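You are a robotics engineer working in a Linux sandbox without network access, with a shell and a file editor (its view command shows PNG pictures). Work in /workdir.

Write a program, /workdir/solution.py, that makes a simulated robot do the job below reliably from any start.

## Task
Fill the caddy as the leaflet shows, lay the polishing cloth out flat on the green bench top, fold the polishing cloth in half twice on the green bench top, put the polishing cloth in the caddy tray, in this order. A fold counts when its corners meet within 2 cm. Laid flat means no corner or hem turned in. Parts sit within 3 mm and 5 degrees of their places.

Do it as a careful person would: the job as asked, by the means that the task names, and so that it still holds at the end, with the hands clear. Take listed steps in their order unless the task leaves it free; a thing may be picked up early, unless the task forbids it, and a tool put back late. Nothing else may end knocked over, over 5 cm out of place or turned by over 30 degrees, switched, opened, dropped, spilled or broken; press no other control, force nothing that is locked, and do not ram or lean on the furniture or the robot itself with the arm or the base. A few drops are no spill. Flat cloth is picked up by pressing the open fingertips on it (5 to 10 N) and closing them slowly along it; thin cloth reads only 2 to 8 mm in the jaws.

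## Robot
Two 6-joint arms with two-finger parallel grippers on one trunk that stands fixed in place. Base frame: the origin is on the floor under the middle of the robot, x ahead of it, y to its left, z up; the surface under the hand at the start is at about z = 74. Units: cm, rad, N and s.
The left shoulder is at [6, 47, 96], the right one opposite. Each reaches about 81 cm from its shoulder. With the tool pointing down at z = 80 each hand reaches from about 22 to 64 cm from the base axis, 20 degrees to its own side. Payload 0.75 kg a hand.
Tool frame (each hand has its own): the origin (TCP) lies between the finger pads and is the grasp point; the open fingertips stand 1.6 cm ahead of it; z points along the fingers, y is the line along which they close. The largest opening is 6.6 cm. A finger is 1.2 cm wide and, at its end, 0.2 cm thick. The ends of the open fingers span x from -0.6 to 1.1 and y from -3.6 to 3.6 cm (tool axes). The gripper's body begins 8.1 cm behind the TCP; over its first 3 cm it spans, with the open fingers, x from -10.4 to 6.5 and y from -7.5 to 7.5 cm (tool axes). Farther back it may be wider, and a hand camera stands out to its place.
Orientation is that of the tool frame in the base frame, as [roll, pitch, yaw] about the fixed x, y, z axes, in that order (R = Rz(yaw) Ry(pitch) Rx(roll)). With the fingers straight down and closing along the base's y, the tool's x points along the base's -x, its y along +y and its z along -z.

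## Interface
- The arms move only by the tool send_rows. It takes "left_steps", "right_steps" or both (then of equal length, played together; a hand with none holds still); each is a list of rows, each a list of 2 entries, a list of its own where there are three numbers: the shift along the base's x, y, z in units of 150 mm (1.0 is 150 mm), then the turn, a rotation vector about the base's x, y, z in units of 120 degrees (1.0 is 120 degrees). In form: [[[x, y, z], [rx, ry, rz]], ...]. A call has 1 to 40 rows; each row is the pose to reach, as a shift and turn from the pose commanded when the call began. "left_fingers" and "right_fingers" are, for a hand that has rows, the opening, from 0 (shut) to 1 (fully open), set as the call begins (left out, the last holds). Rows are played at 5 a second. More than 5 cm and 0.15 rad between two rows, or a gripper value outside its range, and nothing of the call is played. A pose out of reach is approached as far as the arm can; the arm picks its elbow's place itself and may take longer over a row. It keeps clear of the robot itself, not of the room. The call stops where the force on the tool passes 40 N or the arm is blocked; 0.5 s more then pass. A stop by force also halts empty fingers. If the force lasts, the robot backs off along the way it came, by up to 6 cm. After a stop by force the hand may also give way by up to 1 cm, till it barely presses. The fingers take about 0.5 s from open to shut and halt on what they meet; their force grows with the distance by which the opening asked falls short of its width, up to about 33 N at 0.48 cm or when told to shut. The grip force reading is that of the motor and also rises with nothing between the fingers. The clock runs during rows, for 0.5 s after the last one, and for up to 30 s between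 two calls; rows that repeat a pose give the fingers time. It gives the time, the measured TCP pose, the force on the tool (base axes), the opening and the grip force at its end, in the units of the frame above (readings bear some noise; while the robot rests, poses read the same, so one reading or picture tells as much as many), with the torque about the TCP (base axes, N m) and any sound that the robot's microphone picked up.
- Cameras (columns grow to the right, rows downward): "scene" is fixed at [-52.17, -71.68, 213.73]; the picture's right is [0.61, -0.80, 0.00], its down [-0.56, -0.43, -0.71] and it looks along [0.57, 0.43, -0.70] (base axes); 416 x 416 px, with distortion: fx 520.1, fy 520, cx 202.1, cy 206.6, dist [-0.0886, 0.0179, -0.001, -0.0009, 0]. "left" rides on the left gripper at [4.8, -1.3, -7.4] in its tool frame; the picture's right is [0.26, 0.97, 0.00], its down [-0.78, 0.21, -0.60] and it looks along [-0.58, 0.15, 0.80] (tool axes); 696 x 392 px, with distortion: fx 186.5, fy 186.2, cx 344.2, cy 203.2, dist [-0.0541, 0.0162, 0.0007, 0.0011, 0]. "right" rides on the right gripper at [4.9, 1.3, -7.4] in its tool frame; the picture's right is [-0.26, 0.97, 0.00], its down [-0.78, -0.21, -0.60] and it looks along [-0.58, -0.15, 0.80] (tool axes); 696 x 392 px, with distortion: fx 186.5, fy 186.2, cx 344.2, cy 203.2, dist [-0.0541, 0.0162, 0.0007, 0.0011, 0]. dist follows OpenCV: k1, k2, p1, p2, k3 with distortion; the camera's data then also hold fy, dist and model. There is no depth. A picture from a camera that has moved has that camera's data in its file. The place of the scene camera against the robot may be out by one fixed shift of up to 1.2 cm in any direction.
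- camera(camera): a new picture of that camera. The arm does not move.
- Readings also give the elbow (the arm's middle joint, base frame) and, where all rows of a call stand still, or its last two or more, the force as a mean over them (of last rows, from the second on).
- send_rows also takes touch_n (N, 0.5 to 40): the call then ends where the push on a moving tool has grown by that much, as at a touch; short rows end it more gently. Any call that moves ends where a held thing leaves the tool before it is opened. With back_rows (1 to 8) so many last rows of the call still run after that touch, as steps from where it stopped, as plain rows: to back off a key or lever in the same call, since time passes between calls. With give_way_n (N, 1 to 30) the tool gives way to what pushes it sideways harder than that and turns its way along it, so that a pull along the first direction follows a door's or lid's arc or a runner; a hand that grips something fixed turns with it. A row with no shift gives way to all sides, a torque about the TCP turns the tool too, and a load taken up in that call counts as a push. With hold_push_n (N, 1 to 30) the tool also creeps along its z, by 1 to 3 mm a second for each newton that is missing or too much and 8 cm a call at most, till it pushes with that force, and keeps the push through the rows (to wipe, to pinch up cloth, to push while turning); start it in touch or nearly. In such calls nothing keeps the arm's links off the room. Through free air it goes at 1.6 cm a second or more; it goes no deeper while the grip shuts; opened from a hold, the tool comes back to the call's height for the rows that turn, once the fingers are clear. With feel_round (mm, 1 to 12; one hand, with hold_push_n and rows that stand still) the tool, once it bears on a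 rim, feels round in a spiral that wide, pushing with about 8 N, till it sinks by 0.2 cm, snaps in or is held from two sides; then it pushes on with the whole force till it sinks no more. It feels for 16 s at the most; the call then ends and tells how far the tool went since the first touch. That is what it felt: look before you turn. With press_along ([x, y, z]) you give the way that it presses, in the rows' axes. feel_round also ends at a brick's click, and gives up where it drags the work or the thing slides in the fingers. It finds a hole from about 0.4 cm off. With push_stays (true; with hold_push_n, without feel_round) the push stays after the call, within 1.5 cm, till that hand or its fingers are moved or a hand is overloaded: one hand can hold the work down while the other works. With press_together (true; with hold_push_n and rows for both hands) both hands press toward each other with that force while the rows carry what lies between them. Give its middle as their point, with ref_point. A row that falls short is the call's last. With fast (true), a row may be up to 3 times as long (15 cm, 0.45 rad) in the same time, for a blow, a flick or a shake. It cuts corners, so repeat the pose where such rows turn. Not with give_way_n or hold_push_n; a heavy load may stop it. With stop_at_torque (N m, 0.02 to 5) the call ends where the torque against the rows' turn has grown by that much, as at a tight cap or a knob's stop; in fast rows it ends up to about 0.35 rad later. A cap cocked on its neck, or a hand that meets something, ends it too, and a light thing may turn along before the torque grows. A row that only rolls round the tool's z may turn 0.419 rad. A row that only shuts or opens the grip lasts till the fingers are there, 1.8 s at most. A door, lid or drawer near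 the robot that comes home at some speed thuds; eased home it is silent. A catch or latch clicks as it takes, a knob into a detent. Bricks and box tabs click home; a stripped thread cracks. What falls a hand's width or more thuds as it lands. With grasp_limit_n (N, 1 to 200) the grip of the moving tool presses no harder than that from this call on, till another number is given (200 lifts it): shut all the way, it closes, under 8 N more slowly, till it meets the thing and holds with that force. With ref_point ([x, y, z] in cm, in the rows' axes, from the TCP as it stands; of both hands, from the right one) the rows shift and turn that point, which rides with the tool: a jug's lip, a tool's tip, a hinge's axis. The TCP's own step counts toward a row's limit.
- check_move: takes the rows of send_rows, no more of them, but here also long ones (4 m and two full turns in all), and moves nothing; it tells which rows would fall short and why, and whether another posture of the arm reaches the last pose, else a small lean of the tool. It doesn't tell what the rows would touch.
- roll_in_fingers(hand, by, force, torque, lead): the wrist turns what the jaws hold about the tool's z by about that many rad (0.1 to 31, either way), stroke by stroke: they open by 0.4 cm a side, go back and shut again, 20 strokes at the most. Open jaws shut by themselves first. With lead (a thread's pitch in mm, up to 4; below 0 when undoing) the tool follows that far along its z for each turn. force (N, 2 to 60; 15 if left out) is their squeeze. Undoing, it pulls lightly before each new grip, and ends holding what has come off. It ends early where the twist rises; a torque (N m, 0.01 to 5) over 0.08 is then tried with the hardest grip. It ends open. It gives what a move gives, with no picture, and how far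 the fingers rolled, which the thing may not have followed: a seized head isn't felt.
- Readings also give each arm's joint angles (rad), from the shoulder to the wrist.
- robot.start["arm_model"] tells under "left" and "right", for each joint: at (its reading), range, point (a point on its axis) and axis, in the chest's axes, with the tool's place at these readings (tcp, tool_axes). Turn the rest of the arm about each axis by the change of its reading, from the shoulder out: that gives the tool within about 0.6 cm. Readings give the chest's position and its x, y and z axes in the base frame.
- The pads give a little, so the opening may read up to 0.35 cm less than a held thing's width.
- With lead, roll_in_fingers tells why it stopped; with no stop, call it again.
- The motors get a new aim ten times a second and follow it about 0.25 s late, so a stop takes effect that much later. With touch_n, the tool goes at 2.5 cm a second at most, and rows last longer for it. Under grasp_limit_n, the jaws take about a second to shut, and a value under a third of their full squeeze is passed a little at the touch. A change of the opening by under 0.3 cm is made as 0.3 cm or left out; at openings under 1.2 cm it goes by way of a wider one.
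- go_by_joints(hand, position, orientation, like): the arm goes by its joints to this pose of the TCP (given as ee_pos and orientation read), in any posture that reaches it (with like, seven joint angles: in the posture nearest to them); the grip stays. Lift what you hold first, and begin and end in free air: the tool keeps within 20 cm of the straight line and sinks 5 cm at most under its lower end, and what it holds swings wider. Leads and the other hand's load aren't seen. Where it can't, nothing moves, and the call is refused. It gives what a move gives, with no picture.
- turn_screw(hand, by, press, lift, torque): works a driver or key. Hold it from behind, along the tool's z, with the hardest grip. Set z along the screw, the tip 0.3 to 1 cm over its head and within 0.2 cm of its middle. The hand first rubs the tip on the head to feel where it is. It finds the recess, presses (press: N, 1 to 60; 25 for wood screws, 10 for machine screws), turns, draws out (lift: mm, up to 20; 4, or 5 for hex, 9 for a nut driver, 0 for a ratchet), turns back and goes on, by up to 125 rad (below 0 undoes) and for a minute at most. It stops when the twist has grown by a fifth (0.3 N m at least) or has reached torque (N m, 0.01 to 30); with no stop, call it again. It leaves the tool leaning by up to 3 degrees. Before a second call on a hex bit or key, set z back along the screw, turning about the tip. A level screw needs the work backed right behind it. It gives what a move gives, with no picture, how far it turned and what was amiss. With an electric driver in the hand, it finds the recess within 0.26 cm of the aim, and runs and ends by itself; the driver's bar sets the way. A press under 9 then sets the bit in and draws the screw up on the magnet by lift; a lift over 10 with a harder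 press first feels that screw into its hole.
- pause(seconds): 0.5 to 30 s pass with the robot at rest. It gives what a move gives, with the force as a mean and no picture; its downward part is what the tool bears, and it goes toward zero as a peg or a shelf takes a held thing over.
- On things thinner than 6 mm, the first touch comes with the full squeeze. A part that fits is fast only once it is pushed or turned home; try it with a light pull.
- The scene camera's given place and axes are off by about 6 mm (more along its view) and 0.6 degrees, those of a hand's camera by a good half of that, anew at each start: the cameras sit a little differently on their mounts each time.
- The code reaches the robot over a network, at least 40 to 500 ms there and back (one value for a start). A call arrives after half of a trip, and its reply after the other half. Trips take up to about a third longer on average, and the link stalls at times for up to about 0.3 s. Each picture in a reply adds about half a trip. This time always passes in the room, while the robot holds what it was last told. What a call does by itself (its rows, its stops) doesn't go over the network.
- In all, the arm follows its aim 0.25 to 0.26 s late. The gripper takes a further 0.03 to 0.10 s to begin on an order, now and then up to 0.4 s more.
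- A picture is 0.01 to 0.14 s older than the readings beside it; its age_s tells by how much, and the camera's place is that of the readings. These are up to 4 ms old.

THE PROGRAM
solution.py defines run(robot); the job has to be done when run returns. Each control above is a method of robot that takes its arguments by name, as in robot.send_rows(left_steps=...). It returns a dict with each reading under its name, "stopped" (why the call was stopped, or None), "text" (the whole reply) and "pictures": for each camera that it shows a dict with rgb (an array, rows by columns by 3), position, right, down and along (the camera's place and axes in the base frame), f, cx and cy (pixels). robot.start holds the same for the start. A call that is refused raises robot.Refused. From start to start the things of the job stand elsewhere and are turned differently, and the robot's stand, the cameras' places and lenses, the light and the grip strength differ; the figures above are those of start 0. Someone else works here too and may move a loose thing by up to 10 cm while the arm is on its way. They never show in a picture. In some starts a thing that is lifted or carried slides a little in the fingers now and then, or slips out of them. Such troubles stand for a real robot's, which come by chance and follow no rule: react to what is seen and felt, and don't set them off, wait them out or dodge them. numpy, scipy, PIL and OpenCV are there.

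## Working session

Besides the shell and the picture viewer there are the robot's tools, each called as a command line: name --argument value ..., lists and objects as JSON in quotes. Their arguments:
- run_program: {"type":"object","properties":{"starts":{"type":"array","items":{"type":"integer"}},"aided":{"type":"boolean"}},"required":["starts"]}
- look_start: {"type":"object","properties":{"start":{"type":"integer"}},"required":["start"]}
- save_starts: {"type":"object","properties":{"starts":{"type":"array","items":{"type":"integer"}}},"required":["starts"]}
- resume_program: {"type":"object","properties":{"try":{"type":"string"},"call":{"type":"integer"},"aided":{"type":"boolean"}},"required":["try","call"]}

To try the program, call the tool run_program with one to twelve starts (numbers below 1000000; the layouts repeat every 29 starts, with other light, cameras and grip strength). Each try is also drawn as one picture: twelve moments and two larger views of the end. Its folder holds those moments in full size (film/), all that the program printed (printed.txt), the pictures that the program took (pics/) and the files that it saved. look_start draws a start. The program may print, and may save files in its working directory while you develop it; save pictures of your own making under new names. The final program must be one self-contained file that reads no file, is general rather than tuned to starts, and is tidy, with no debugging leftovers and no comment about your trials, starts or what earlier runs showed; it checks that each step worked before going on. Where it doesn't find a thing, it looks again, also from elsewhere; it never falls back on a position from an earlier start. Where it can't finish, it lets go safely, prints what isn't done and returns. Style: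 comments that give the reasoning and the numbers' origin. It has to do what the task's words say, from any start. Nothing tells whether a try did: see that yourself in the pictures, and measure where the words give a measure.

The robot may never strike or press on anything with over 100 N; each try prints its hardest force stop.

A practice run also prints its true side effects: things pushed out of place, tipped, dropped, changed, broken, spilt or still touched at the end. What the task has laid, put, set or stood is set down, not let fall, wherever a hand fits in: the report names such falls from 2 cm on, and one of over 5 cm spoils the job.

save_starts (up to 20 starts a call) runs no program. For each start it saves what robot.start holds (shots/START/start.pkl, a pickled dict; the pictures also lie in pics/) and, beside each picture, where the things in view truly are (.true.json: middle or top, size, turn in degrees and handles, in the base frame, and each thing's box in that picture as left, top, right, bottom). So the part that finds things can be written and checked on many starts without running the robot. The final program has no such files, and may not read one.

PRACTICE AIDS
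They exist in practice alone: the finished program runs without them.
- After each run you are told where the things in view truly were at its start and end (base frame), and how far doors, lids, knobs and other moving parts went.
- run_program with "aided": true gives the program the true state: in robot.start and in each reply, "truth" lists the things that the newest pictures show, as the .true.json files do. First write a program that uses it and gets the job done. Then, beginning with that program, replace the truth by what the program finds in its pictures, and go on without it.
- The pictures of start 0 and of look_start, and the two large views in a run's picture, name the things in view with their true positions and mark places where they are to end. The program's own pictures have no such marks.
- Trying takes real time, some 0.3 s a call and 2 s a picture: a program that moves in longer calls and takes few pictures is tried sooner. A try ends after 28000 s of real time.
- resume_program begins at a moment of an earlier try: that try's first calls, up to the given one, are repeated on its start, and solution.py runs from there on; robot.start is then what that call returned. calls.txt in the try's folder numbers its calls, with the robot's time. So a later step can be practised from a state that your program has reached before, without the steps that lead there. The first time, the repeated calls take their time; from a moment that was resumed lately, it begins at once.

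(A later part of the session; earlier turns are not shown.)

```bash
cd /workdir; cat src/j_hands.py src/l_fold.py
```

```text
# ---------------------------------------------------------------- handling the cloth

TOUCH_Z = BENCH_Z + 0.2               # of a fingertip that touches the cloth
PINCH = 4.0                           # the opening that a pinch begins with
INSET = 1.2                           # how far inside a corner the outer fingertip stands
SCOOP = 4.5                           # the opening that a scoop begins with
BITE = SCOOP / 2 - 0.7                # of a scoop, whose outer fingertip starts 0.7 cm beside the edge
PRESS = dict(hold_push_n=7, press_along=[0, 0, -1])       # within the 5 to 10 N that cloth asks for


def on_tips(spot, rot):
    """The tool pose whose fingertips' lowest edge is at the spot."""
    return spot - rot @ [0.25 + 0.85 * np.clip(-5 * rot[2, 0], -1, 1), 0, TIP], rot


def tips_of(pose):
    return pose[0] + pose[1][:, 2] * TIP


def yaw_of(rot):
    """The heading that a tilted hand has when it is set upright."""
    return heading(turn_onto(rot[:, 2], -UP) @ rot[:, 1]) - np.pi / 2


def hands_gap(a, b):
    """The least distance between two hands at these poses."""
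    balls = hand_balls(PINCH)
    one, other = (p + balls[:, :3] @ rot.T for p, rot in (a, b))
    return (norm(one[:, None] - other) - balls[:, 3] - balls[:, 3:]).min()


def glide(end, trailing, length, drag):
    """The way to its end for a hold on hanging cloth of this length, which is laid out trailing.

    The numbers are those of a chain drawn over a rough top, so the cloth stays just taut; its
    lower edge is dragged a little as well, which rolls out what has landed turned under.
    """
    return [end + trailing * (length * ahead + drag * undragged) + UP * length * height
            for height, ahead, undragged in ((1.03, 1, 1), (0.87, 0.67, 0.7), (0.66, 0.4, 0.5),
                                             (0.38, 0.16, 0.25), (0.17, 0.05, 0.08))]


class Pinch:
    """One hand pinching the cloth near a point of its outline, where the cloth runs inward.

    With both fingertips on the cloth, the top layer comes up as a pleat. With a dip, the hand
    leans so that only its outer fingertip is down, beside the edge: that scoops up all layers.
    """

    def __init__(self, arm, tip, inward, spot, yaw, opening, dip=0.0):
        self.arm, self.tip, self.inward, self.spot = arm, tip, inward, at_height(spot, TOUCH_Z)
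        self.yaw, self.opening, self.dip = yaw, opening, dip
        across = flat(yaw + np.pi / 2)
        self.across = across if across @ inward > 0 else -across
        self.fingers = self.spot + np.outer([1, -1], self.across) * opening / 2      # inner, outer
        # The place on the flat cloth that the shut fingertips hold.
        self.hold = at_height(self.spot + self.across * SLIDE[0] if dip else self.fingers[0], BENCH_Z)
        # To reach farther, the hand tilts about the jaws' line, which keeps the fingertips' heights.
        bearing = arm.bearing(spot)
        for self.tilt in np.arange(0, 0.85, 0.07):
            self.upright = tool(yaw, self.tilt * np.sign(np.cos(yaw - bearing)))
            self.pose = self.leaning(self.spot + UP * max(np.sin(dip) * opening / 2 - 0.1, 0), dip)
            if arm.reaches(lifted(self.pose, 6)) and arm.reaches((self.pose[0] + 0.5 * flat(bearing), self.pose[1])):
                break

    def leaning(self, spot, dip, turn=0.0):
        """The hand's pose with its fingertips at the spot, leaning outward by dip and turned."""
        return on_tips(spot, rot_z(turn) @ rot_of(np.cross(self.across, UP) * dip) @ self.upright)

    def reaching(self, spot, dip):
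        """Like leaning, but leaning farther if the reach asks for it."""
        while dip < 1.2 and not self.arm.reaches(self.leaning(spot + 0.5 * self.across, dip)):
            dip += 0.03
        return self.leaning(spot, dip)

    def moved(self, tip, inward=None):
        """The same pinch for the cloth lying with its tip elsewhere, and perhaps turned."""
        turn = 0.0 if inward is None else heading(inward) - heading(self.inward)
        return Pinch(self.arm, tip, rot_z(turn) @ self.inward, tip + rot_z(turn) @ (self.spot - self.tip),
                     self.yaw + turn, self.opening, self.dip)


class Handling:
    """Looking at the cloth, pinching it up, carrying it and letting it go."""

    def __init__(self, work):
        self.work, self.rig, self.scene = work, work.rig, work.scene
        self.left, self.right = work.left, work.right

    def view_of(self, arm, target, distance=42):
        """A picture with the target in the middle of the part that the fingers leave free."""
        bearing = arm.bearing(target)
        target = at_height(target, BENCH_Z) - flat(bearing) * 0.07 * distance
        for tilt in (5, 15, 25, 35, 45, 55, 65):
            pose = aimed(target, distance, bearing, tilt)
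            if arm.reaches(pose):
                break
        self.work.go(arm, pose, opening=0, speed=26)
        self.rig.last_view = self.rig.look(arm); return self.rig.last_view  # say(
        return self.rig.look(arm)

    def survey(self, near):
        """The cloth's outline, from as many views as it takes to see all of it."""
        views, targets = [], []
        elsewhere = [np.array([x, self.scene.caddy[1] + y, BENCH_Z]) for y in (-50, -28, -72) for x in (36, 56)]
        for _ in range(8):
            targets.append(at_height(near, BENCH_Z))
            views.append(self.view_of(self.right, near))
            outline = Outline(views, self.scene)
            unseen = outline.points[outline.hidden] if outline.area > 40 else np.array(elsewhere)
            gaps = norm(unseen[:, None] - targets).min(1)
            if gaps.max(initial=0) < 5:
                break
            # Aimed beyond the hidden stretch, the next view shows what the cloth has there.
            near = unseen[gaps.argmax()] + 4 * unit(unseen[gaps.argmax()] - outline.middle) * (outline.area > 40)
        outline.views = views  # say(
        if outline.area <= 40:
            raise Trouble("the cloth was not found on the bench")
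        return outline

    def rate(self, pinch, beside=None):
        """How awkward a pinch is, perhaps beside the other hand's pose; infinite if it can't be made."""
        cost = 0.5 * posture_cost(pinch.arm, pinch.pose, 6, 0.22) + 1.5 * pinch.tilt
        cost += 0.15 * abs(wrap(pinch.yaw - pinch.arm.bearing(pinch.spot)))
        if not np.isfinite(cost) or pinch.fingers[:, 0].min() < self.scene.front + 0.5:
            return np.inf
        balls = hand_balls(pinch.opening)
        gap = self.scene.clearance([lifted(pinch.pose, 0.5)], balls[balls[:, 2] < -0.9])[0]
        if gap < 0.8 or self.scene.caddy_distance(pinch.fingers).min() < 1.2:
            return np.inf
        if beside and min(hands_gap(lifted(pinch.pose, up), beside) for up in (-2, 2)) < 3:
            return np.inf
        return cost

    def best_of(self, arm, tip, inward, spots, opening, dip=0.0, beside=None, ending=None):
        """The best pinch out of (spot, the jaws' line, cost), with the hand either way round.

        ending is the tip and inward direction that the cloth is to be laid down with.
        """
        best = (np.inf, None)
        for spot, across, cost in spots:
            for side in (1, -1):
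                pinch = Pinch(arm, tip, inward, spot, heading(across) + side * np.pi / 2, opening, dip)
                total = cost + self.rate(pinch, beside)
                if total < best[0]:
                    # It has to be possible still if the cloth is found a little farther away.
                    total += min(self.rate(pinch.moved(tip + 1.5 * flat(arm.bearing(tip)))), 3.0)
                    total += self.rate(pinch.moved(*ending)) if ending else 0
                if total < best[0]:
                    best = (total, pinch)
        if not best[1]:
            raise Trouble(f"the {arm.name} hand can't reach the cloth at {np.round(tip[:2])}")
        return best[1]

    def at_corner(self, arm, outline, tip, inward, inset=INSET, **options):
        """The best pinch with both fingertips on a corner, closing about along its middle line."""
        near = (tip + grid(*[np.arange(-9, 9.1, 0.2)] * 2, 0.0)).reshape(-1, 3)
        spots = []
        for turn in np.arange(-1.6, 1.3, 0.4):
            across = flat(heading(inward) + turn)
            fingers = near + across * PINCH / 2 * np.array([1, -1])[:, None, None]
            depth = np.minimum(outline.depth(fingers), fingers[..., 0] - self.scene.front).min(0)
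            spots.append((near[(norm(near - tip) + 10 * np.maximum(0.7 * inset - depth, 0)).argmin()], across, abs(turn)))
        return self.best_of(arm, tip, inward, spots, PINCH, **options)

    def hover(self, pinch, height=6):
        self.work.go(pinch.arm, self.scene.raised(pinch.arm, pinch.pose, height), opening=pinch.opening)
        return self.rig.look(pinch.arm)

    def press(self, pinches, opened, rows, slide=0.0, dips=(0.0, 0.0)):
        """Bear on the bench with the jaws set to a share of their opening, sliding outward by slide.

        The hands lean farther outward by dips, about their wrists, whose joints stick least.
        """
        options = dict(PRESS)
        for pinch, dip in zip(pinches, dips):
            turn = np.cross(pinch.across, UP) * dip
            shift = np.cross(turn, pinch.pose[1][:, 2] * WRIST_TO_TCP)
            options[pinch.arm.name + "_steps"] = [
                [((shift - slide * pinch.across * min(row / 3, 1)) / 15).tolist(), (turn / np.radians(120)).tolist()]
                for row in range(1, rows + 1)]
            options[pinch.arm.name + "_fingers"] = min(opened * pinch.opening / MAX_OPENING, 1.0)
        self.rig.update(self.rig.robot.send_rows(**options))
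        for pinch in pinches:
            pinch.arm.lead = np.zeros(6)
            pinch.arm.resync()
            pinch.arm.goal = pinch.arm.pose

    def lines(self, ways, speed, **options):
        """Straight moves of the hands in step, as {arm: [poses]}."""
        return self.rig.play({arm: arm.line(*poses, speed=speed) for arm, poses in ways.items()}, **options)

    def touch_down(self, pinches):
        """Come down onto the cloth from 1.2 cm above; creeping alone, a joint might stick."""
        if not all(np.isfinite(posture_cost(p.arm, p.pose, 0, 0.18)) for p in pinches):
            raise Trouble("the cloth is out of reach")
        self.lines({p.arm: [lifted(p.pose, 1.2)] for p in pinches}, 9, hold=1)
        for pinch in pinches:
            self.rig.settle(pinch.arm, lifted(pinch.pose, 1.2), 0.25, 2)
        self.lines({p.arm: [lifted(p.pose, -0.15)] for p in pinches}, 4, hold=1, free=False)

    def level(self, pinches, opened, bias=0.0):
        """Bear on the bench with both fingertips: a degree off level, one is above the thin cloth."""
        for rows in (4, 3, 3, 3):
            lines = [p.arm.pose[1][:, 1] * np.sign(p.arm.pose[1][:, 1] @ p.across) for p in pinches]
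            lacks = np.array([p.dip + bias - np.arcsin(line[2]) for p, line in zip(pinches, lines)])
            say("   level", np.degrees(lacks))
            if rows == 3 and np.abs(lacks).max() < 0.005:
                break
            self.press(pinches, opened, rows, dips=lacks * (np.abs(lacks) > 0.003))

    def pinch_up(self, *pinches, bias=0.0):
        """Press the open fingertips down, shut them along the cloth and tell whether they hold it."""
        self.touch_down(pinches)
        if pinches[0].dip:
            self.press(pinches, 1, 5, slide=-SLIDE[0])
        else:
            self.level(pinches, 1, bias)
        say("  pressed", [(p.arm.pose[0] - p.pose[0], p.arm.force[2]) for p in pinches])
        self.press(pinches, 0, 4)
        say("  shut", [(p.arm.pose[0] - p.pose[0], p.arm.width, p.arm.grip) for p in pinches])
        self.lines({p.arm: [lifted(p.pose, 2.2)] for p in pinches}, 6, hold=1)
        if pinches[0].dip: self.rig.look(pinches[0].arm)  # say(
        say("  up", [p.arm.width for p in pinches], self.rig.robot.t, true_cloth(self))
        return all(self.holds(pinch.arm) for pinch in pinches)

    def take(self, pinch, outline, radius=5.0):
        """Make a pinch where the hand's own camera shows its place to be, and return it."""
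        planned = pinch
        for bias in (0, 0.01, -0.01):       # the calibration may leave the hand half a degree off
            shift, fit = outline.shift_in(self.hover(pinch), planned.tip, radius, pinch.tip - planned.tip)
            pinch = planned.moved(planned.tip + shift)
            say("  hover", pinch.arm.name, self.rig.robot.n, shift[:2], fit, "yaw", np.degrees([pinch.yaw, pinch.tilt, heading(pinch.across) - heading(pinch.inward)]).round(), true_tip(self, pinch.tip))
            if fit < 0.3:
                raise Trouble("the cloth is not where it was")
            if self.pinch_up(pinch, bias=bias):
                return pinch
        raise Trouble("the cloth couldn't be pinched up")

    @staticmethod
    def holds(arm):
        """Empty jaws read 0.00 and one layer of the cloth 0.06 cm."""
        return 0.03 < arm.width < 2.5

    @staticmethod
    def holding(arm, spot, yaw, lean):
        """Joint angles that bring the fingertips to the spot, tilted by lean or as the reach asks."""
        bearing = arm.bearing(spot)
        best = (np.inf, None)
        for tilt in np.arange(lean, 1.9, 0.05):
            # Kept in the arm's own plane, the hand passes smoothly through the straight wrist.
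            rot = tool(bearing, tilt, np.clip(wrap(bearing - yaw), -2.7, 2.7))
            q = arm.inverse((spot - rot[:, 2] * TIP, rot))
            if q is not None and arm.within_limits(q):
                best = min(best, (tilt + 4 * max(0.7 - q[2], 0), q), key=lambda b: b[0])
        if best[1] is None:
            raise Trouble(f"the {arm.name} hand can't reach {np.round(spot)}")
        return best[1]

    def carry(self, ways, speed=14.0, hold=1, lean=0.0):
        """Lead the hands in step along {arm: [(fingertips' spot, heading), ...]}."""
        qs = {}
        for arm, way in ways.items():
            keys = np.array([[*spot, arm.bearing(spot) + wrap(turn - arm.bearing(spot)), lean]
                             for spot, turn in [(tips_of(arm.pose), yaw_of(arm.pose[1])), *way]])
            keys[0, 4] = np.arccos(np.clip(-arm.pose[1][2, 2], -1, 1))
            dense = np.vstack([np.linspace(a, b, 9)[1:] for a, b in zip(keys, keys[1:])])
            qs[arm] = np.array([arm.angles] + [self.holding(arm, key[:3], *key[3:]) for key in dense])
        spans = [[max(norm(b[0] - a[0]) / (speed / 5), norm(vector_of(b[1] @ a[1].T)) / 0.11, 1e-6)
                  for a, b in zip(map(arm.forward, q), map(arm.forward, q[1:]))] for arm, q in qs.items()]
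        ends = np.r_[0, np.cumsum(np.max(spans, axis=0))]
        shares = np.pad(np.linspace(0, ends[-1], int(ends[-1]) + 2), (3, 4), "edge")
        # Averaged over a second, the hanging cloth's period, the way doesn't set it swinging.
        paths = {arm: np.array([np.convolve(np.interp(shares, ends, column), [0.2] * 5, "valid")
                                for column in q.T]).T for arm, q in qs.items()}
        for _ in range(3):
            stopped = self.rig.play(paths, hold=hold)
            if stopped: say("  carry stopped", stopped, [(a.pose[0], a.q, a.force) for a in ways])
            if stopped != "out of reach":
                break
            # A row that falls short ends its call, but the way can be taken up from there.
            done = sum(norm((path - arm.angles)[:, [0, 1, 2, 4]]) for arm, path in paths.items()).argmin()
            paths = {arm: path[min(done + 1, len(path) - 1):] for arm, path in paths.items()}
        if stopped and any(norm(arm.pose[0] - arm.forward(q[-1])[0]) > 1.5 for arm, q in qs.items()):
            raise Trouble(f"the hands were stopped: {stopped}")
        if not all(self.holds(arm) for arm in ways):
            raise Trouble("the cloth has slipped out")

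    def undo(self, *pinches):
        """Set pinches down where they belong and open them while pressing, which draws the pleat out.

        The shut jaws hold the cloth where the inner fingertip took it, so that one is to stay put.
        """
        shut = [pinch.moved(pinch.tip + pinch.fingers[0] - pinch.spot) for pinch in pinches]
        self.touch_down(shut)
        self.level(shut, 0)
        self.press(shut, 1.1, 5, slide=0.5 + shut[0].opening / 2)
        say("  undone", [(p.arm.pose[0] - p.pose[0], p.arm.width) for p in pinches])
        self.lines({p.arm: [self.scene.raised(p.arm, p.arm.pose, 7)] for p in shut}, 10)

    def release(self, outwards, opening=2.4):
        """Open {arm: shift} and draw back by that much, which lays the pinched fold over."""
        for arm in outwards:
            self.rig.jaws(arm, opening)
        self.rig.play({arm: arm.swing(*[self.scene.raised(arm, (arm.goal[0] + way * out, arm.goal[1]), up)
                                        for out, up in ((0.6, 0.1), (1, 0.6), (1, 7))], speed=8)
                       for arm, way in outwards.items()})
SLIDE = [0.0]  # say(


# ---------------------------------------------------------------- folding the cloth

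class Folding(Spreading):
    """Folds the spread cloth twice and lays it in the tray; no corner is touched or creased."""

    def sighted(self, pinch, outline, ends):
        """The pinch, moved to where the hand's own camera shows its side of the cloth to be."""
        if not np.isfinite(self.rate(pinch)):
            raise Trouble(f"the {pinch.arm.name} hand can't reach the cloth's middle")
        view = self.hover(pinch, 8)
        shifts, fits = zip(*(outline.shift_in(view, end, 13.0) for end in ends))
        if min(fits) < 0.5:
            raise Trouble("the cloth is not where it was")
        line = unit(ends[1] - ends[0])
        aside = outline.shift_in(view, pinch.tip, 6.0)[0] @ pinch.inward
        say("  sighted", pinch.arm.name, self.rig.robot.n, shifts[0][:2], shifts[1][:2], aside, fits, pinch.spot, np.degrees(pinch.tilt))
        return pinch.moved(pinch.tip + line * (np.mean(shifts, axis=0) @ line) + pinch.inward * aside)

    def fold_once(self, outline):
        """Pinch the cloth up by the middles of its side hems, and lay it down toward the robot.

        Its halves hang side by side and are drawn out on each other.
        """
        corners, opening = outline.quadrangle()[0], 4.5
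        middles = [far + unit(near - far) * SIDE / 2 for near, far in (corners[[0, 3]], corners[[1, 2]])]
        line, pinches = unit(middles[1] - middles[0]), []
        for i, arm in enumerate(self.rig.arms):
            inward = line * arm.side
            pinch = Pinch(arm, middles[i], inward, middles[i] + inward * 1.4, heading(line), opening)
            pinches.append(self.sighted(pinch, outline, corners[[i, 3 - i]]))
        if not self.pinch_up(*pinches):
            raise Trouble("the cloth's sides couldn't be pinched up")
        length, span = (SIDE - opening) / 2, norm(pinches[1].spot - pinches[0].spot)
        ends = [self.spot(34, 2.5 + across, 0) for across in (0, span)]
        self.lay([glide(end, AHEAD, length, 3) + [end + 0.9 * UP] for end in ends], (0, 0))
        self.release({arm: -3 * AHEAD for arm in self.rig.arms})
        self.near = self.spot(38, 18, 0)

    def scoop_side(self, arm, outline, side, dip):
        """Scoop up the middle of the cloth's near or right side; return that pinch and the way across."""
        corners = np.roll(outline.quadrangle()[0], -side, 0)
        near, far = corners[:2].mean(0), corners[2:].mean(0)
        square = np.cross(UP, unit(corners[1] - corners[0]))
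        spot = near + square * (np.cos(dip) * SCOOP / 2 - 0.7)
        pinch = self.best_of(arm, near, square, [(spot, square, 0)], SCOOP, dip)
        return self.take(pinch, outline, 11.0), far - near

    def fold_again(self, outline):
        """The right hand leads the strip's right end over onto its left end."""
        arm = self.right
        pinch, strip = self.scoop_side(arm, outline, 1, 0.17)
        way, radius = unit(strip), norm(strip) / 2 - BITE - 0.15
        # A flat arc leaves the lower half where it lies. The hand leans only about the edge that
        # it holds, so that this edge stays level.
        lean, poses = -0.05, []
        for share in np.linspace(0, 1, 10)[1:]:
            spot = pinch.hold + way * radius * (1 - np.cos(np.pi * share)) + UP * (0.9 + 0.8 * radius * np.sin(np.pi * share))
            poses.append(pinch.reaching(spot, pinch.dip + (lean - pinch.dip) * share))
        self.rig.move(arm, *poses, speed=9, hold=1)
        say("  over", arm.pose[0] - poses[-1][0], arm.width, true_cloth(self))
        if not self.holds(arm):
            raise Trouble("the cloth has slipped out")
        opened, brushed, away = (pinch.reaching(spot + way * along + UP * up, lean)
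                                 for along, up in ((1, 0.3), (1 + BRUSH[0], 0.6), (BRUSH[0], 6)))
        self.rig.move(arm, opened, opening=2.4, speed=6, hold=2)
        say("  open", true_cloth(self))
        self.rig.move(arm, brushed, away, speed=7)
        self.near = pinch.tip + 0.75 * strip

    def put_in_tray(self, outline):
        """The left hand takes the folded cloth by its near side and draws it out in the tray."""
        arm = self.left
        self.work.park(self.right)
        pinch, depth = self.scoop_side(arm, outline, 0, 0.2)
        turn = wrap(self.scene.caddy[2] - heading(pinch.across), np.pi / 2)
        way, length = rot_z(turn) @ pinch.across, norm(depth) - BITE
        end = in_caddy(self.scene.caddy, (TRAY_X, 0, CADDY_FLOOR)) - way * (norm(depth) / 2 - BITE)
        spots = glide(end, way, length, 2) + [end + UP * 0.9]
        high = UP * (length + CADDY_TOP + 2)
        self.rig.move(arm, pinch.reaching(pinch.hold + pinch.across + 0.4 * high, pinch.dip), pinch.reaching(pinch.hold + 3 * pinch.across + high, pinch.dip),
                      pinch.leaning(at_height(spots[0], BENCH_Z) + high, 0.2, turn), speed=9, hold=5)
        say("  over tray", arm.width, true_cloth(self)); self.rig.look()  # say(
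        if not self.holds(arm):
            raise Trouble("the cloth has slipped out")
        self.rig.move(arm, *[pinch.leaning(spot, 0.2, turn) for spot in spots], speed=7, hold=1)
        say("  placed", true_cloth(self))  # say(
        self.rig.jaws(arm, 2.0)
        self.rig.move(arm, pinch.leaning(spots[-1] - way * 0.8 + UP * 1.5, 0.2, turn), pinch.leaning(spots[-1] - way * 2 + UP * 9, 0.2, turn), speed=7)
BRUSH = [0.0]  # say(
```

```bash
cd /workdir; cat src/i_cloth.py tmp/e17.py tmp/x.py tmp/mock5.py src/dbg.py
```

```text
# ---------------------------------------------------------------- seeing the cloth

SIDE = 31.5                           # of the square cloth, as measured in the pictures
CELL = 0.2                            # of the maps of the bench


def yellow(view):
    """How much each pixel looks like the cloth; overexposed, it is paler and greener."""
    bright = ramp(view.val, 220, 250)
    return view.hue_near(45 + 4 * bright, 11 + 4 * bright) * ramp(view.sat + 0.15 * bright, 0.4, 0.6)


def crossing(a, u, b, v):
    """Where two level lines meet, each given as a point and a direction."""
    return a + u * np.cross(b - a, v)[2] / (np.cross(u, v)[2] + 1e-9)


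class Outline:
    """The cloth's outline on the bench, from one or more views."""

    def __init__(self, views, scene, z=BENCH_Z + 0.1):
        xs, ys = np.arange(12, 90, CELL), scene.caddy[1] + np.arange(-90, 15, CELL)
        cells = grid(xs, ys, z)
        cloth, seen = np.ones(cells.shape[:2], np.float32), np.zeros(cells.shape[:2], bool)
        for view in views:
            colour, free = cv2.split(sample(np.dstack([yellow(view), view.free]).astype(np.float32),
                                            view.project(cells, spread=3.0)))
            # What stands up from the bench hides some of it, but never the same part in all views.
            cloth = np.where(free > 0.99, np.minimum(cloth, colour), cloth)
            seen |= free > 0.99
        seen &= scene.caddy_distance(cells) > 0.3
        mask = cv2.morphologyEx(((cloth > 0.5) & seen).astype(np.uint8), cv2.MORPH_CLOSE, np.ones((3, 3)))
        contours = cv2.findContours(mask, cv2.RETR_EXTERNAL, cv2.CHAIN_APPROX_NONE)[0]
        contour = max(contours, key=cv2.contourArea, default=np.zeros((1, 1, 2), np.int32))
        mask = cv2.drawContours(0 * mask, [contour], 0, 1, -1)
        self.area, self.middle, self.origin = mask.sum() * CELL ** 2, cells[mask > 0].mean(0), cells[0, 0]
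        inside, outside = (cv2.distanceTransform(m, cv2.DIST_L2, cv2.DIST_MASK_PRECISE) for m in (mask, 1 - mask))
        self.depths = (inside - outside + 0.5 - mask) * CELL
        rows, columns = contour[:, 0, 1], contour[:, 0, 0]
        hidden = cv2.dilate((~seen).astype(np.uint8), np.ones((5, 5)))[rows, columns]
        # Points 0.25 cm apart, counterclockwise as seen from above.
        points = gaussian_filter1d(cells[rows, columns], 1.0, axis=0, mode="wrap")
        way = np.r_[0, np.cumsum(norm(np.diff(points, axis=0)))]
        steps = np.arange(0, way[-1] + 0.01, 0.25)
        self.points = np.array([np.interp(steps, way, column) for column in points.T]).T
        self.hidden = np.interp(steps, way, hidden) > 0

    def depth(self, points):
        """How far the points lie inside the outline; negative outside."""
        return sample(self.depths + 50, (points - self.origin)[..., 1::-1] / CELL) - 50

    def inward(self, i):
        return np.cross(UP, self.line(i - 8, i + 9)[1])

    def line(self, first, last):
        """A point and the direction of the line through a run of the outline, and its crookedness."""
        run = np.take(self.points, np.arange(first, last), axis=0, mode="wrap")
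        _, spread, axes = np.linalg.svd(run - run.mean(0), full_matrices=False)
        return run.mean(0), axes[0] * np.sign(axes[0] @ (run[-1] - run[0])), spread[1] / np.sqrt(len(run))

    def corners(self):
        """The outline's tips as (doubt, tip, inward direction, index), the likest to a corner first."""
        before, after = (unit(np.roll(self.points, k, 0) - self.points) for k in (10, -10))
        sharp = (before * after).sum(1) - 2 * (np.cross(after, before)[:, 2] < 0)
        found = []
        while sharp.max() > -0.7:
            i = sharp.argmax()
            sharp[np.arange(i - 10, i + 11) % len(sharp)] = -2
            if np.take(self.hidden, np.arange(i - 6, i + 7), mode="wrap").any():
                continue
            doubt = 0
            for length in (24, 12):   # a true corner has straight edges at a right angle
                (a, u, bend_a), (b, v, bend_b) = self.line(i - length, i - 1), self.line(i + 2, i + length + 1)
                doubt += abs(np.arcsin(np.clip(u @ v, -1, 1))) + 3 * (bend_a + bend_b)
            tip = crossing(a, u, b, v)
            found.append((doubt, tip if norm(tip - self.points[i]) < 1 else self.points[i], unit(v - u), i))
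        return sorted(found, key=lambda corner: corner[0])

    def longest_edge(self, outward):
        """A point on the longest straight edge that faces about outward, and its counterclockwise direction."""
        hull = cv2.convexHull(self.points[:, :2].astype(np.float32))
        ends = cv2.approxPolyDP(hull, 0.7, True)[:, 0]
        ends = np.c_[ends, self.points[:len(ends), 2]]
        edges = np.roll(ends, -1, 0) - ends
        i = (norm(edges) * np.maximum(np.cross(unit(edges), UP) @ outward - 0.6, 0) ** 0.25).argmax()
        return ends[i], unit(edges[i])

    def quadrangle(self):
        """Near left, near right, far right and far left corner, and the outline's worst gap to them."""
        box = cv2.boxPoints(cv2.minAreaRect(self.points[:, :2].astype(np.float32)))
        box = np.c_[box, self.points[:4, 2]]
        box = box[np.argsort([wrap(heading(p - box.mean(0)) - np.radians(270)) for p in box])]
        lines = []
        for a, b in zip(box, np.roll(box, -1, 0)):
            first, last = (norm(self.points - (a + (b - a) * share)).argmin() for share in (0.12, 0.88))
            lines.append(self.line(first, first + max((last - first) % len(self.points), 3))[:2])
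        corners = np.array([crossing(*lines[i - 1], *lines[i]) for i in range(4)])
        return corners, np.abs(self.depth(np.linspace(corners, np.roll(corners, -1, 0), 40))).max()

    def shift_in(self, view, near, radius, guess=np.zeros(3)):
        """How far a new view shows the outline round a point to have shifted, and how well it fits.

        Shifts within 4 cm of the guess are tried. The fit is 1 if all that is seen agrees.
        """
        steps = CELL * np.arange(-20 - int(radius / CELL), 21 + int(radius / CELL))
        cells = grid(near[0] + steps, near[1] + steps, self.origin[2])
        colour, free = cv2.split(sample(np.dstack([yellow(view), view.free]).astype(np.float32),
                                        view.project(cells + guess, spread=3.0)))
        depth, seen = self.depth(cells[20:-20, 20:-20]), np.float32(free > 0.99)
        pattern = np.float32(np.sign(depth) * (np.abs(depth) < 1.5) * (norm(cells[20:-20, 20:-20] - near) < radius))
        agree = cv2.matchTemplate((2 * colour - 1) * seen, pattern, cv2.TM_CCORR)
        fit = agree / np.maximum(cv2.matchTemplate(seen, np.abs(pattern), cv2.TM_CCORR), 0.4 * np.abs(pattern).sum() + 1)
        shifts = grid(CELL * np.arange(-20, 21), CELL * np.arange(-20, 21), 0.0)
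        best = np.unravel_index((fit - 0.01 * norm(shifts)).argmax(), fit.shape)
        return guess + shifts[best], fit[best]


class Hanging:
    """The cloth hanging from a point, as views from several sides show it."""

    def __init__(self, views, top):
        steps = np.arange(-14, 14.1, 0.4)
        self.heights = np.arange(BENCH_Z + 6, top[2] - 8, 0.4)
        self.cells = np.stack(np.meshgrid(top[0] + steps, top[1] + steps, self.heights, indexing="ij"), -1)
        self.gaps = 0                 # how far each cell lies outside the views' outlines, in sum
        for view in views:
            pixels = view.project(self.cells)
            labels = cv2.connectedComponents(np.uint8(yellow(view) * view.free > 0.5))[1]
            plumb = sample(np.float32(labels), pixels[25:46:2, 25:46:2].round())
            counts = np.bincount(plumb.astype(int).ravel(), minlength=2)[1:]
            if counts.max() < 200:
                raise Trouble("the hanging cloth was not seen")
            outside = ~np.isin(labels, 1 + np.flatnonzero(counts > 0.2 * counts.max()))
            distance = sample(cv2.distanceTransform(np.uint8(outside), cv2.DIST_L2, 5) - 500, pixels) + 500
            self.gaps = self.gaps + distance * norm((top - view.pose[0])[:2]) / view.focal[0]
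        # The cloth sways between the views, so a cell need not lie inside all outlines.
        self.tip = self.cells.reshape(-1, 3)[(self.cells[..., 2] + 0.8 * self.gaps).argmin()]
        self.length = top[2] - self.tip[2]

    def section(self, height, radius=np.inf):
        """The cells that the cloth may fill at this height over its tip, within a radius of it."""
        level = np.abs(self.heights - self.tip[2] - height).argmin()
        cells = self.cells[:, :, level]
        gaps = np.where(norm((cells - self.tip)[..., :2]) < radius, self.gaps[:, :, level], np.inf)
        return cells[gaps < gaps.min() + 0.2]
def seat(w):
    for b in w.scene.bottles: b.base,b.axis,b.seated=w.scene.hole(b),UP,True
VARIANTS=[("scoop",4.5,.7,0,.17),("scoop",4.5,.7,0,.09),("scoop",3.6,.8,1.0,.17),("pleat",4,-1,0,0)]
def main(robot):
    w=quick(robot); seat(w); F=Folding(w); k=START%12
    HOLDS[0]=VARIANTS[k%4]; BRUSH[0]=[0,2][k//6]; LIMIT[:]=540,400; say('VARIANT',HOLDS,BRUSH)
    O=F.spread(); C,gap=O.quadrangle(); SLIDE[0]=0
    if O.area<.9*SIDE**2 or gap>2.5: return
    F.fold_once(O); O=F.look('fold1'); F.fold_again(O)
    O=F.look('fold2')
    if O.area>.36*SIDE**2: return
    F.put_in_tray(O)
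    F.view_of(F.left,[40,w.scene.caddy[1],74],26); say('END',robot.n,robot.t,true_cloth(F))
import os
START=int(os.getcwd().split('start')[-1].split('_')[0]) if 'start' in os.getcwd() else 0
D=np.radians
def quick(robot):
    """calibration only"""
    w=Workplace(robot); place=w.find_caddy(); w.scene=Scene(w.rig.arms,place); c=Calibration(w.rig.arms,place)
    w.calibrate(w.left,c); w.park(w.left); w.calibrate(w.right,c); w.scene.front=24.8
    pickle.dump(([(a.offsets,a.mount) for a in w.rig.arms],w.scene.caddy,None,None,24.8),open('cal.pkl','wb'))
    return w
def corners(w,tag=''):
    r=w.rig.robot; t=r.truth('polishing'); c=r.truth('care caddy')['centre']
    C=in_caddy(w.scene.caddy,np.array(t['own_corners'])-[c[0],c[1],74]); say('  T',tag,r.n,round(r.t),C.round(1).tolist(),t['lies_open'],t['top_z']); return C,t
Z=[[[0,0,0],[0,0,0]]]
from mock import *
import mock, dev
class M2(Mock):
    hang=None
    def send_rows(s,**k):
        before=dict(s.w); r=Mock.send_rows(s,**k)
        for n,a in s.arms.items():
            if k.get(n+'_fingers')==0 and s.hang and norm((a.pose[0]-HANG)[:2])<9: s.w[n]=.17
            if k.get(n+'_fingers')==0 and before[n] in(.06,.17): s.w[n]=before[n]
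        return s.reply()
    def camera(s,camera):
        if camera=='scene' or not s.hang or abs(s.arms[camera].pose[1][2,2])>.1: return Mock.camera(s,camera)
        pic=dict(START0['pictures'][camera]); a=s.arms[camera]; a.width=s.w[camera]; v=View(pic,a); im=np.zeros((392,696,3),np.uint8); im[:]=(130,150,125)
        L=s.hang[0]; P=tips_of(s.arms["left" if camera=="right" else "right"].pose)+np.array([[0,0,0],[1,1,-L],[6,2,13-L],[-5,-4,13-L],[0,3,13-L],[1,-2,13-L]]); u=v.project(np.linspace(P[:,None],P[None],8).reshape(-1,3),spread=30); u=u[u[:,0]>-9e3]
        cv2.fillConvexPoly(im,cv2.convexHull(u.astype(np.int32)),(135,100,10)); pic['rgb']=im
        return dict(pictures={camera:pic})
mock.Mock=M2; Mock=M2.__mro__[1]
QUIET[0]='-v' not in sys.argv
ALL='-f' not in sys.argv
def stage(n): print('--',n,round(m.t))
for cy in map(int,[a for a in sys.argv[1:] if a[0]!='-']):
    print('=====',cy); m,w,F=setup(cy); e=F.edge
    def tri(*a): m.poly=poly((29,e-1),(29,e-41),(52,e-21))
    hooked(m,F,'lay_triangle',tri)
    def nxt(*a):
        if len(m.hang)>1: m.hang=m.hang[1:]
    hooked(m,F,'pass_on',nxt)
    for hang in([37],[28,41])[:3*ALL]:
        m.hang=hang; m.poly=poly((47,cy-42),(40,cy-49),(38,cy-58),(50,cy-63),(56,cy-53),(53,cy-48))
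        stage('open_out'); t=time.time(); O=F.look('x'); F.open_out(O); print('cpu',time.time()-t)
    m.hang=None
    for v in[("scoop",4.5,.7,0,.17),("scoop",3.6,.8,1.0,.17),("pleat",4,-1,0,0),'turn'][:4*ALL]:
      for P in (poly((29,e-1),(29,e-32.5),(55,e-30),(55,e-3)),poly((33,e-5),(26.5,e-36),(55,e-37),(55,e-8)))+((poly((34,e-1),(28,e-7),(24,e-32),(55,e-32),(55,e-2)),poly((30,e-12),(30,e-31),(55,e-32),(55,e-8))) if v=='turn' else ()):
        stage(v); m.poly=P; O=F.look('a')
        if v!='turn': dev.HOLDS[0]=v
        (F.turn_round if v=='turn' else F.lay_flat)(O,F.near_corners(O))
    stage('fold1'); m.poly=rect(28.5,60,e,e-31.5); O=F.look('f'); F.fold_once(O); y=e-1.1
    for b in(0,2):
        dev.BRUSH[0]=b; stage('fold2'); m.poly=rect(29.2,45,y,y-31.5); O=F.look('1'); F.fold_again(O)
    for x in(27.5,31):
        stage('tray'); m.poly=rect(x,x+15.8,y,y-15.7); O=F.look('2'); F.put_in_tray(O); stage('end')
import pickle, time
RANGE=[[-3.05433,3.05433],[-1.81514,1.22173],[0,0],[0.03491,3.10669],[-3.05433,3.05433],[-1.8326,2.19911],[-3.05433,3.05433]]
MODEL={'left':{'point':[0,[6,47,0]],'range':RANGE},'right':{'point':[0,[6,-47,0]],'range':RANGE}}
class Spy:
    """development only: logs every call"""
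    def __init__(s,robot): s._r=robot; s.start=dict(robot.start); s.start.setdefault('arm_model',MODEL); s.start.setdefault('chest position',[0,0,96]); s.Refused=robot.Refused; s.log=[]; s.last=robot.start; s.t=0; s.n=0
    def __getattr__(s,name):
        f=getattr(s._r,name)
        def call(**k):
            r=f(**k); s.last=r; s.t=r.get('time_s',s.t)
            d={a:b for a,b in r.items() if a!='pictures'}; d.update(call=name,args=k,n=len(s.log)+1)
            if name=='camera': d['pic']={a:b for a,b in r['pictures'][k['camera']].items() if a!='rgb'}
            s.log.append(d); s.n=len(s.log); return r
        return call
    def truth(s,name):
        for d in s.log[::-1]+[s.start]:
            for t in d.get('truth') or []:
                if name in t['name']: return t
    def save(s): pickle.dump(s.log,open('log.pkl','wb'))
LOG=open('log.txt','w')
def _f(x): return np.round(x,2).tolist() if isinstance(x,(np.ndarray,float,np.floating)) else [_f(y) for y in x] if isinstance(x,(list,tuple)) else x
def say(*a):
    print(*[_f(x) for x in a],file=LOG,flush=True)
def run(robot):
    spy=Spy(robot)
    try: main(spy)
    except Exception:
        import traceback; say(traceback.format_exc()); print('EXC',traceback.format_exc()[-200:])
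    finally: spy.save()
KEY=dict(oil='oil',wax='wax',lube='lubricant',gloss='gloss',string='cleaner')
def true_of(f,b):
    """estimated middle less the true one, both in the caddy's frame"""
    r=f.rig.robot; t=r.truth(KEY[b.name]); c=r.truth('care caddy')
    if not t or not c: return ''
    o,R=caddy_pose(f.scene.caddy); true=(np.array(t['centre'])-[*c['centre'][:2],74])@rot_z(np.radians(c['yaw']+90))
    return f"err {np.round((b.at(b.height/2)-o)@R-true,2).tolist()} tilt {t['tilt']}/{np.degrees(np.arccos(b.axis[2])):.1f}"

class Abort(Exception): pass
NTROUBLE=[0,3]
def abort_check():
    NTROUBLE[0]+=1
    if NTROUBLE[0]>=NTROUBLE[1]: raise Abort('too many troubles')
def true_corners(f):
    r=f.rig.robot; t=r.truth('polishing'); c=r.truth('care caddy')
    if not t or not c: return None,None
    if 'frame' not in r.__dict__: r.frame=(f.scene.caddy.copy(),np.array([*c['centre'][:2],74]),rot_z(np.radians(c['yaw']+90)))
    return in_caddy(r.frame[0],(np.array(t['own_corners'])-r.frame[1])@r.frame[2]),t
def true_cloth(f):
    C,t=true_corners(f)
    return '' if C is None else f"T{(C-[0,0,74]).round(1).tolist()} open {t['lies_open']} top {t['top_z']}".replace(', ',',')
def true_tip(f,p):
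    C,t=true_corners(f)
    if C is None: return ''
    i=norm((C-p)[:,:2]).argmin(); return f"c{i} {(p-C[i])[:2].round(1).tolist()}"
def dump(f,O,tag):
    """top view of a survey"""
    half,sc=25,6; m=np.array([45,f.edge-17]); n=2*half*sc; a=half-np.arange(n)/sc
    cells=grid(m[0]+a,m[1]+a,74.1); im=np.zeros((n,n,3),np.float32)
    for v in O.views[::-1]:
        u=v.project(cells); k=sample(v.free,u)>.99; im[k]=sample(v.rgb,u)[k]
    px=lambda p:(int((m[1]+half-p[1])*sc),int((m[0]+half-p[0])*sc))
    for p,h in zip(O.points[::3],O.hidden[::3]): cv2.circle(im,px(p),0,(255,0,0) if h else (0,0,255))
    for d,t,i,_ in O.corners()[:5]: cv2.putText(im,f'{d:.1f}',px(t-1.5*i),0,.4,(0,0,0))
    C=true_corners(f)[0]
    for k,c in enumerate([] if C is None else C): cv2.circle(im,px(c),3+k,(255,0,255) if c[2]<74.4 else (255,255,255))
    cv2.putText(im,f'{START} {f.rig.robot.n} {tag}',(2,12),0,.45,(255,255,255))
    cv2.imwrite(f'top_{f.rig.robot.n:04d}.png',np.clip(im,0,255).astype(np.uint8)[...,::-1])
import os
START=int(os.getcwd().split('start')[-1].split('_')[0]) if 'start' in os.getcwd() else 0
def true_near(f,arm):
    C,t=true_corners(f)
    if C is None: return ''
    p,R=arm.pose; i=norm(C-p).argmin(); return f"c{i} in tool {((C[i]-p)@R).round(1).tolist()}"
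```

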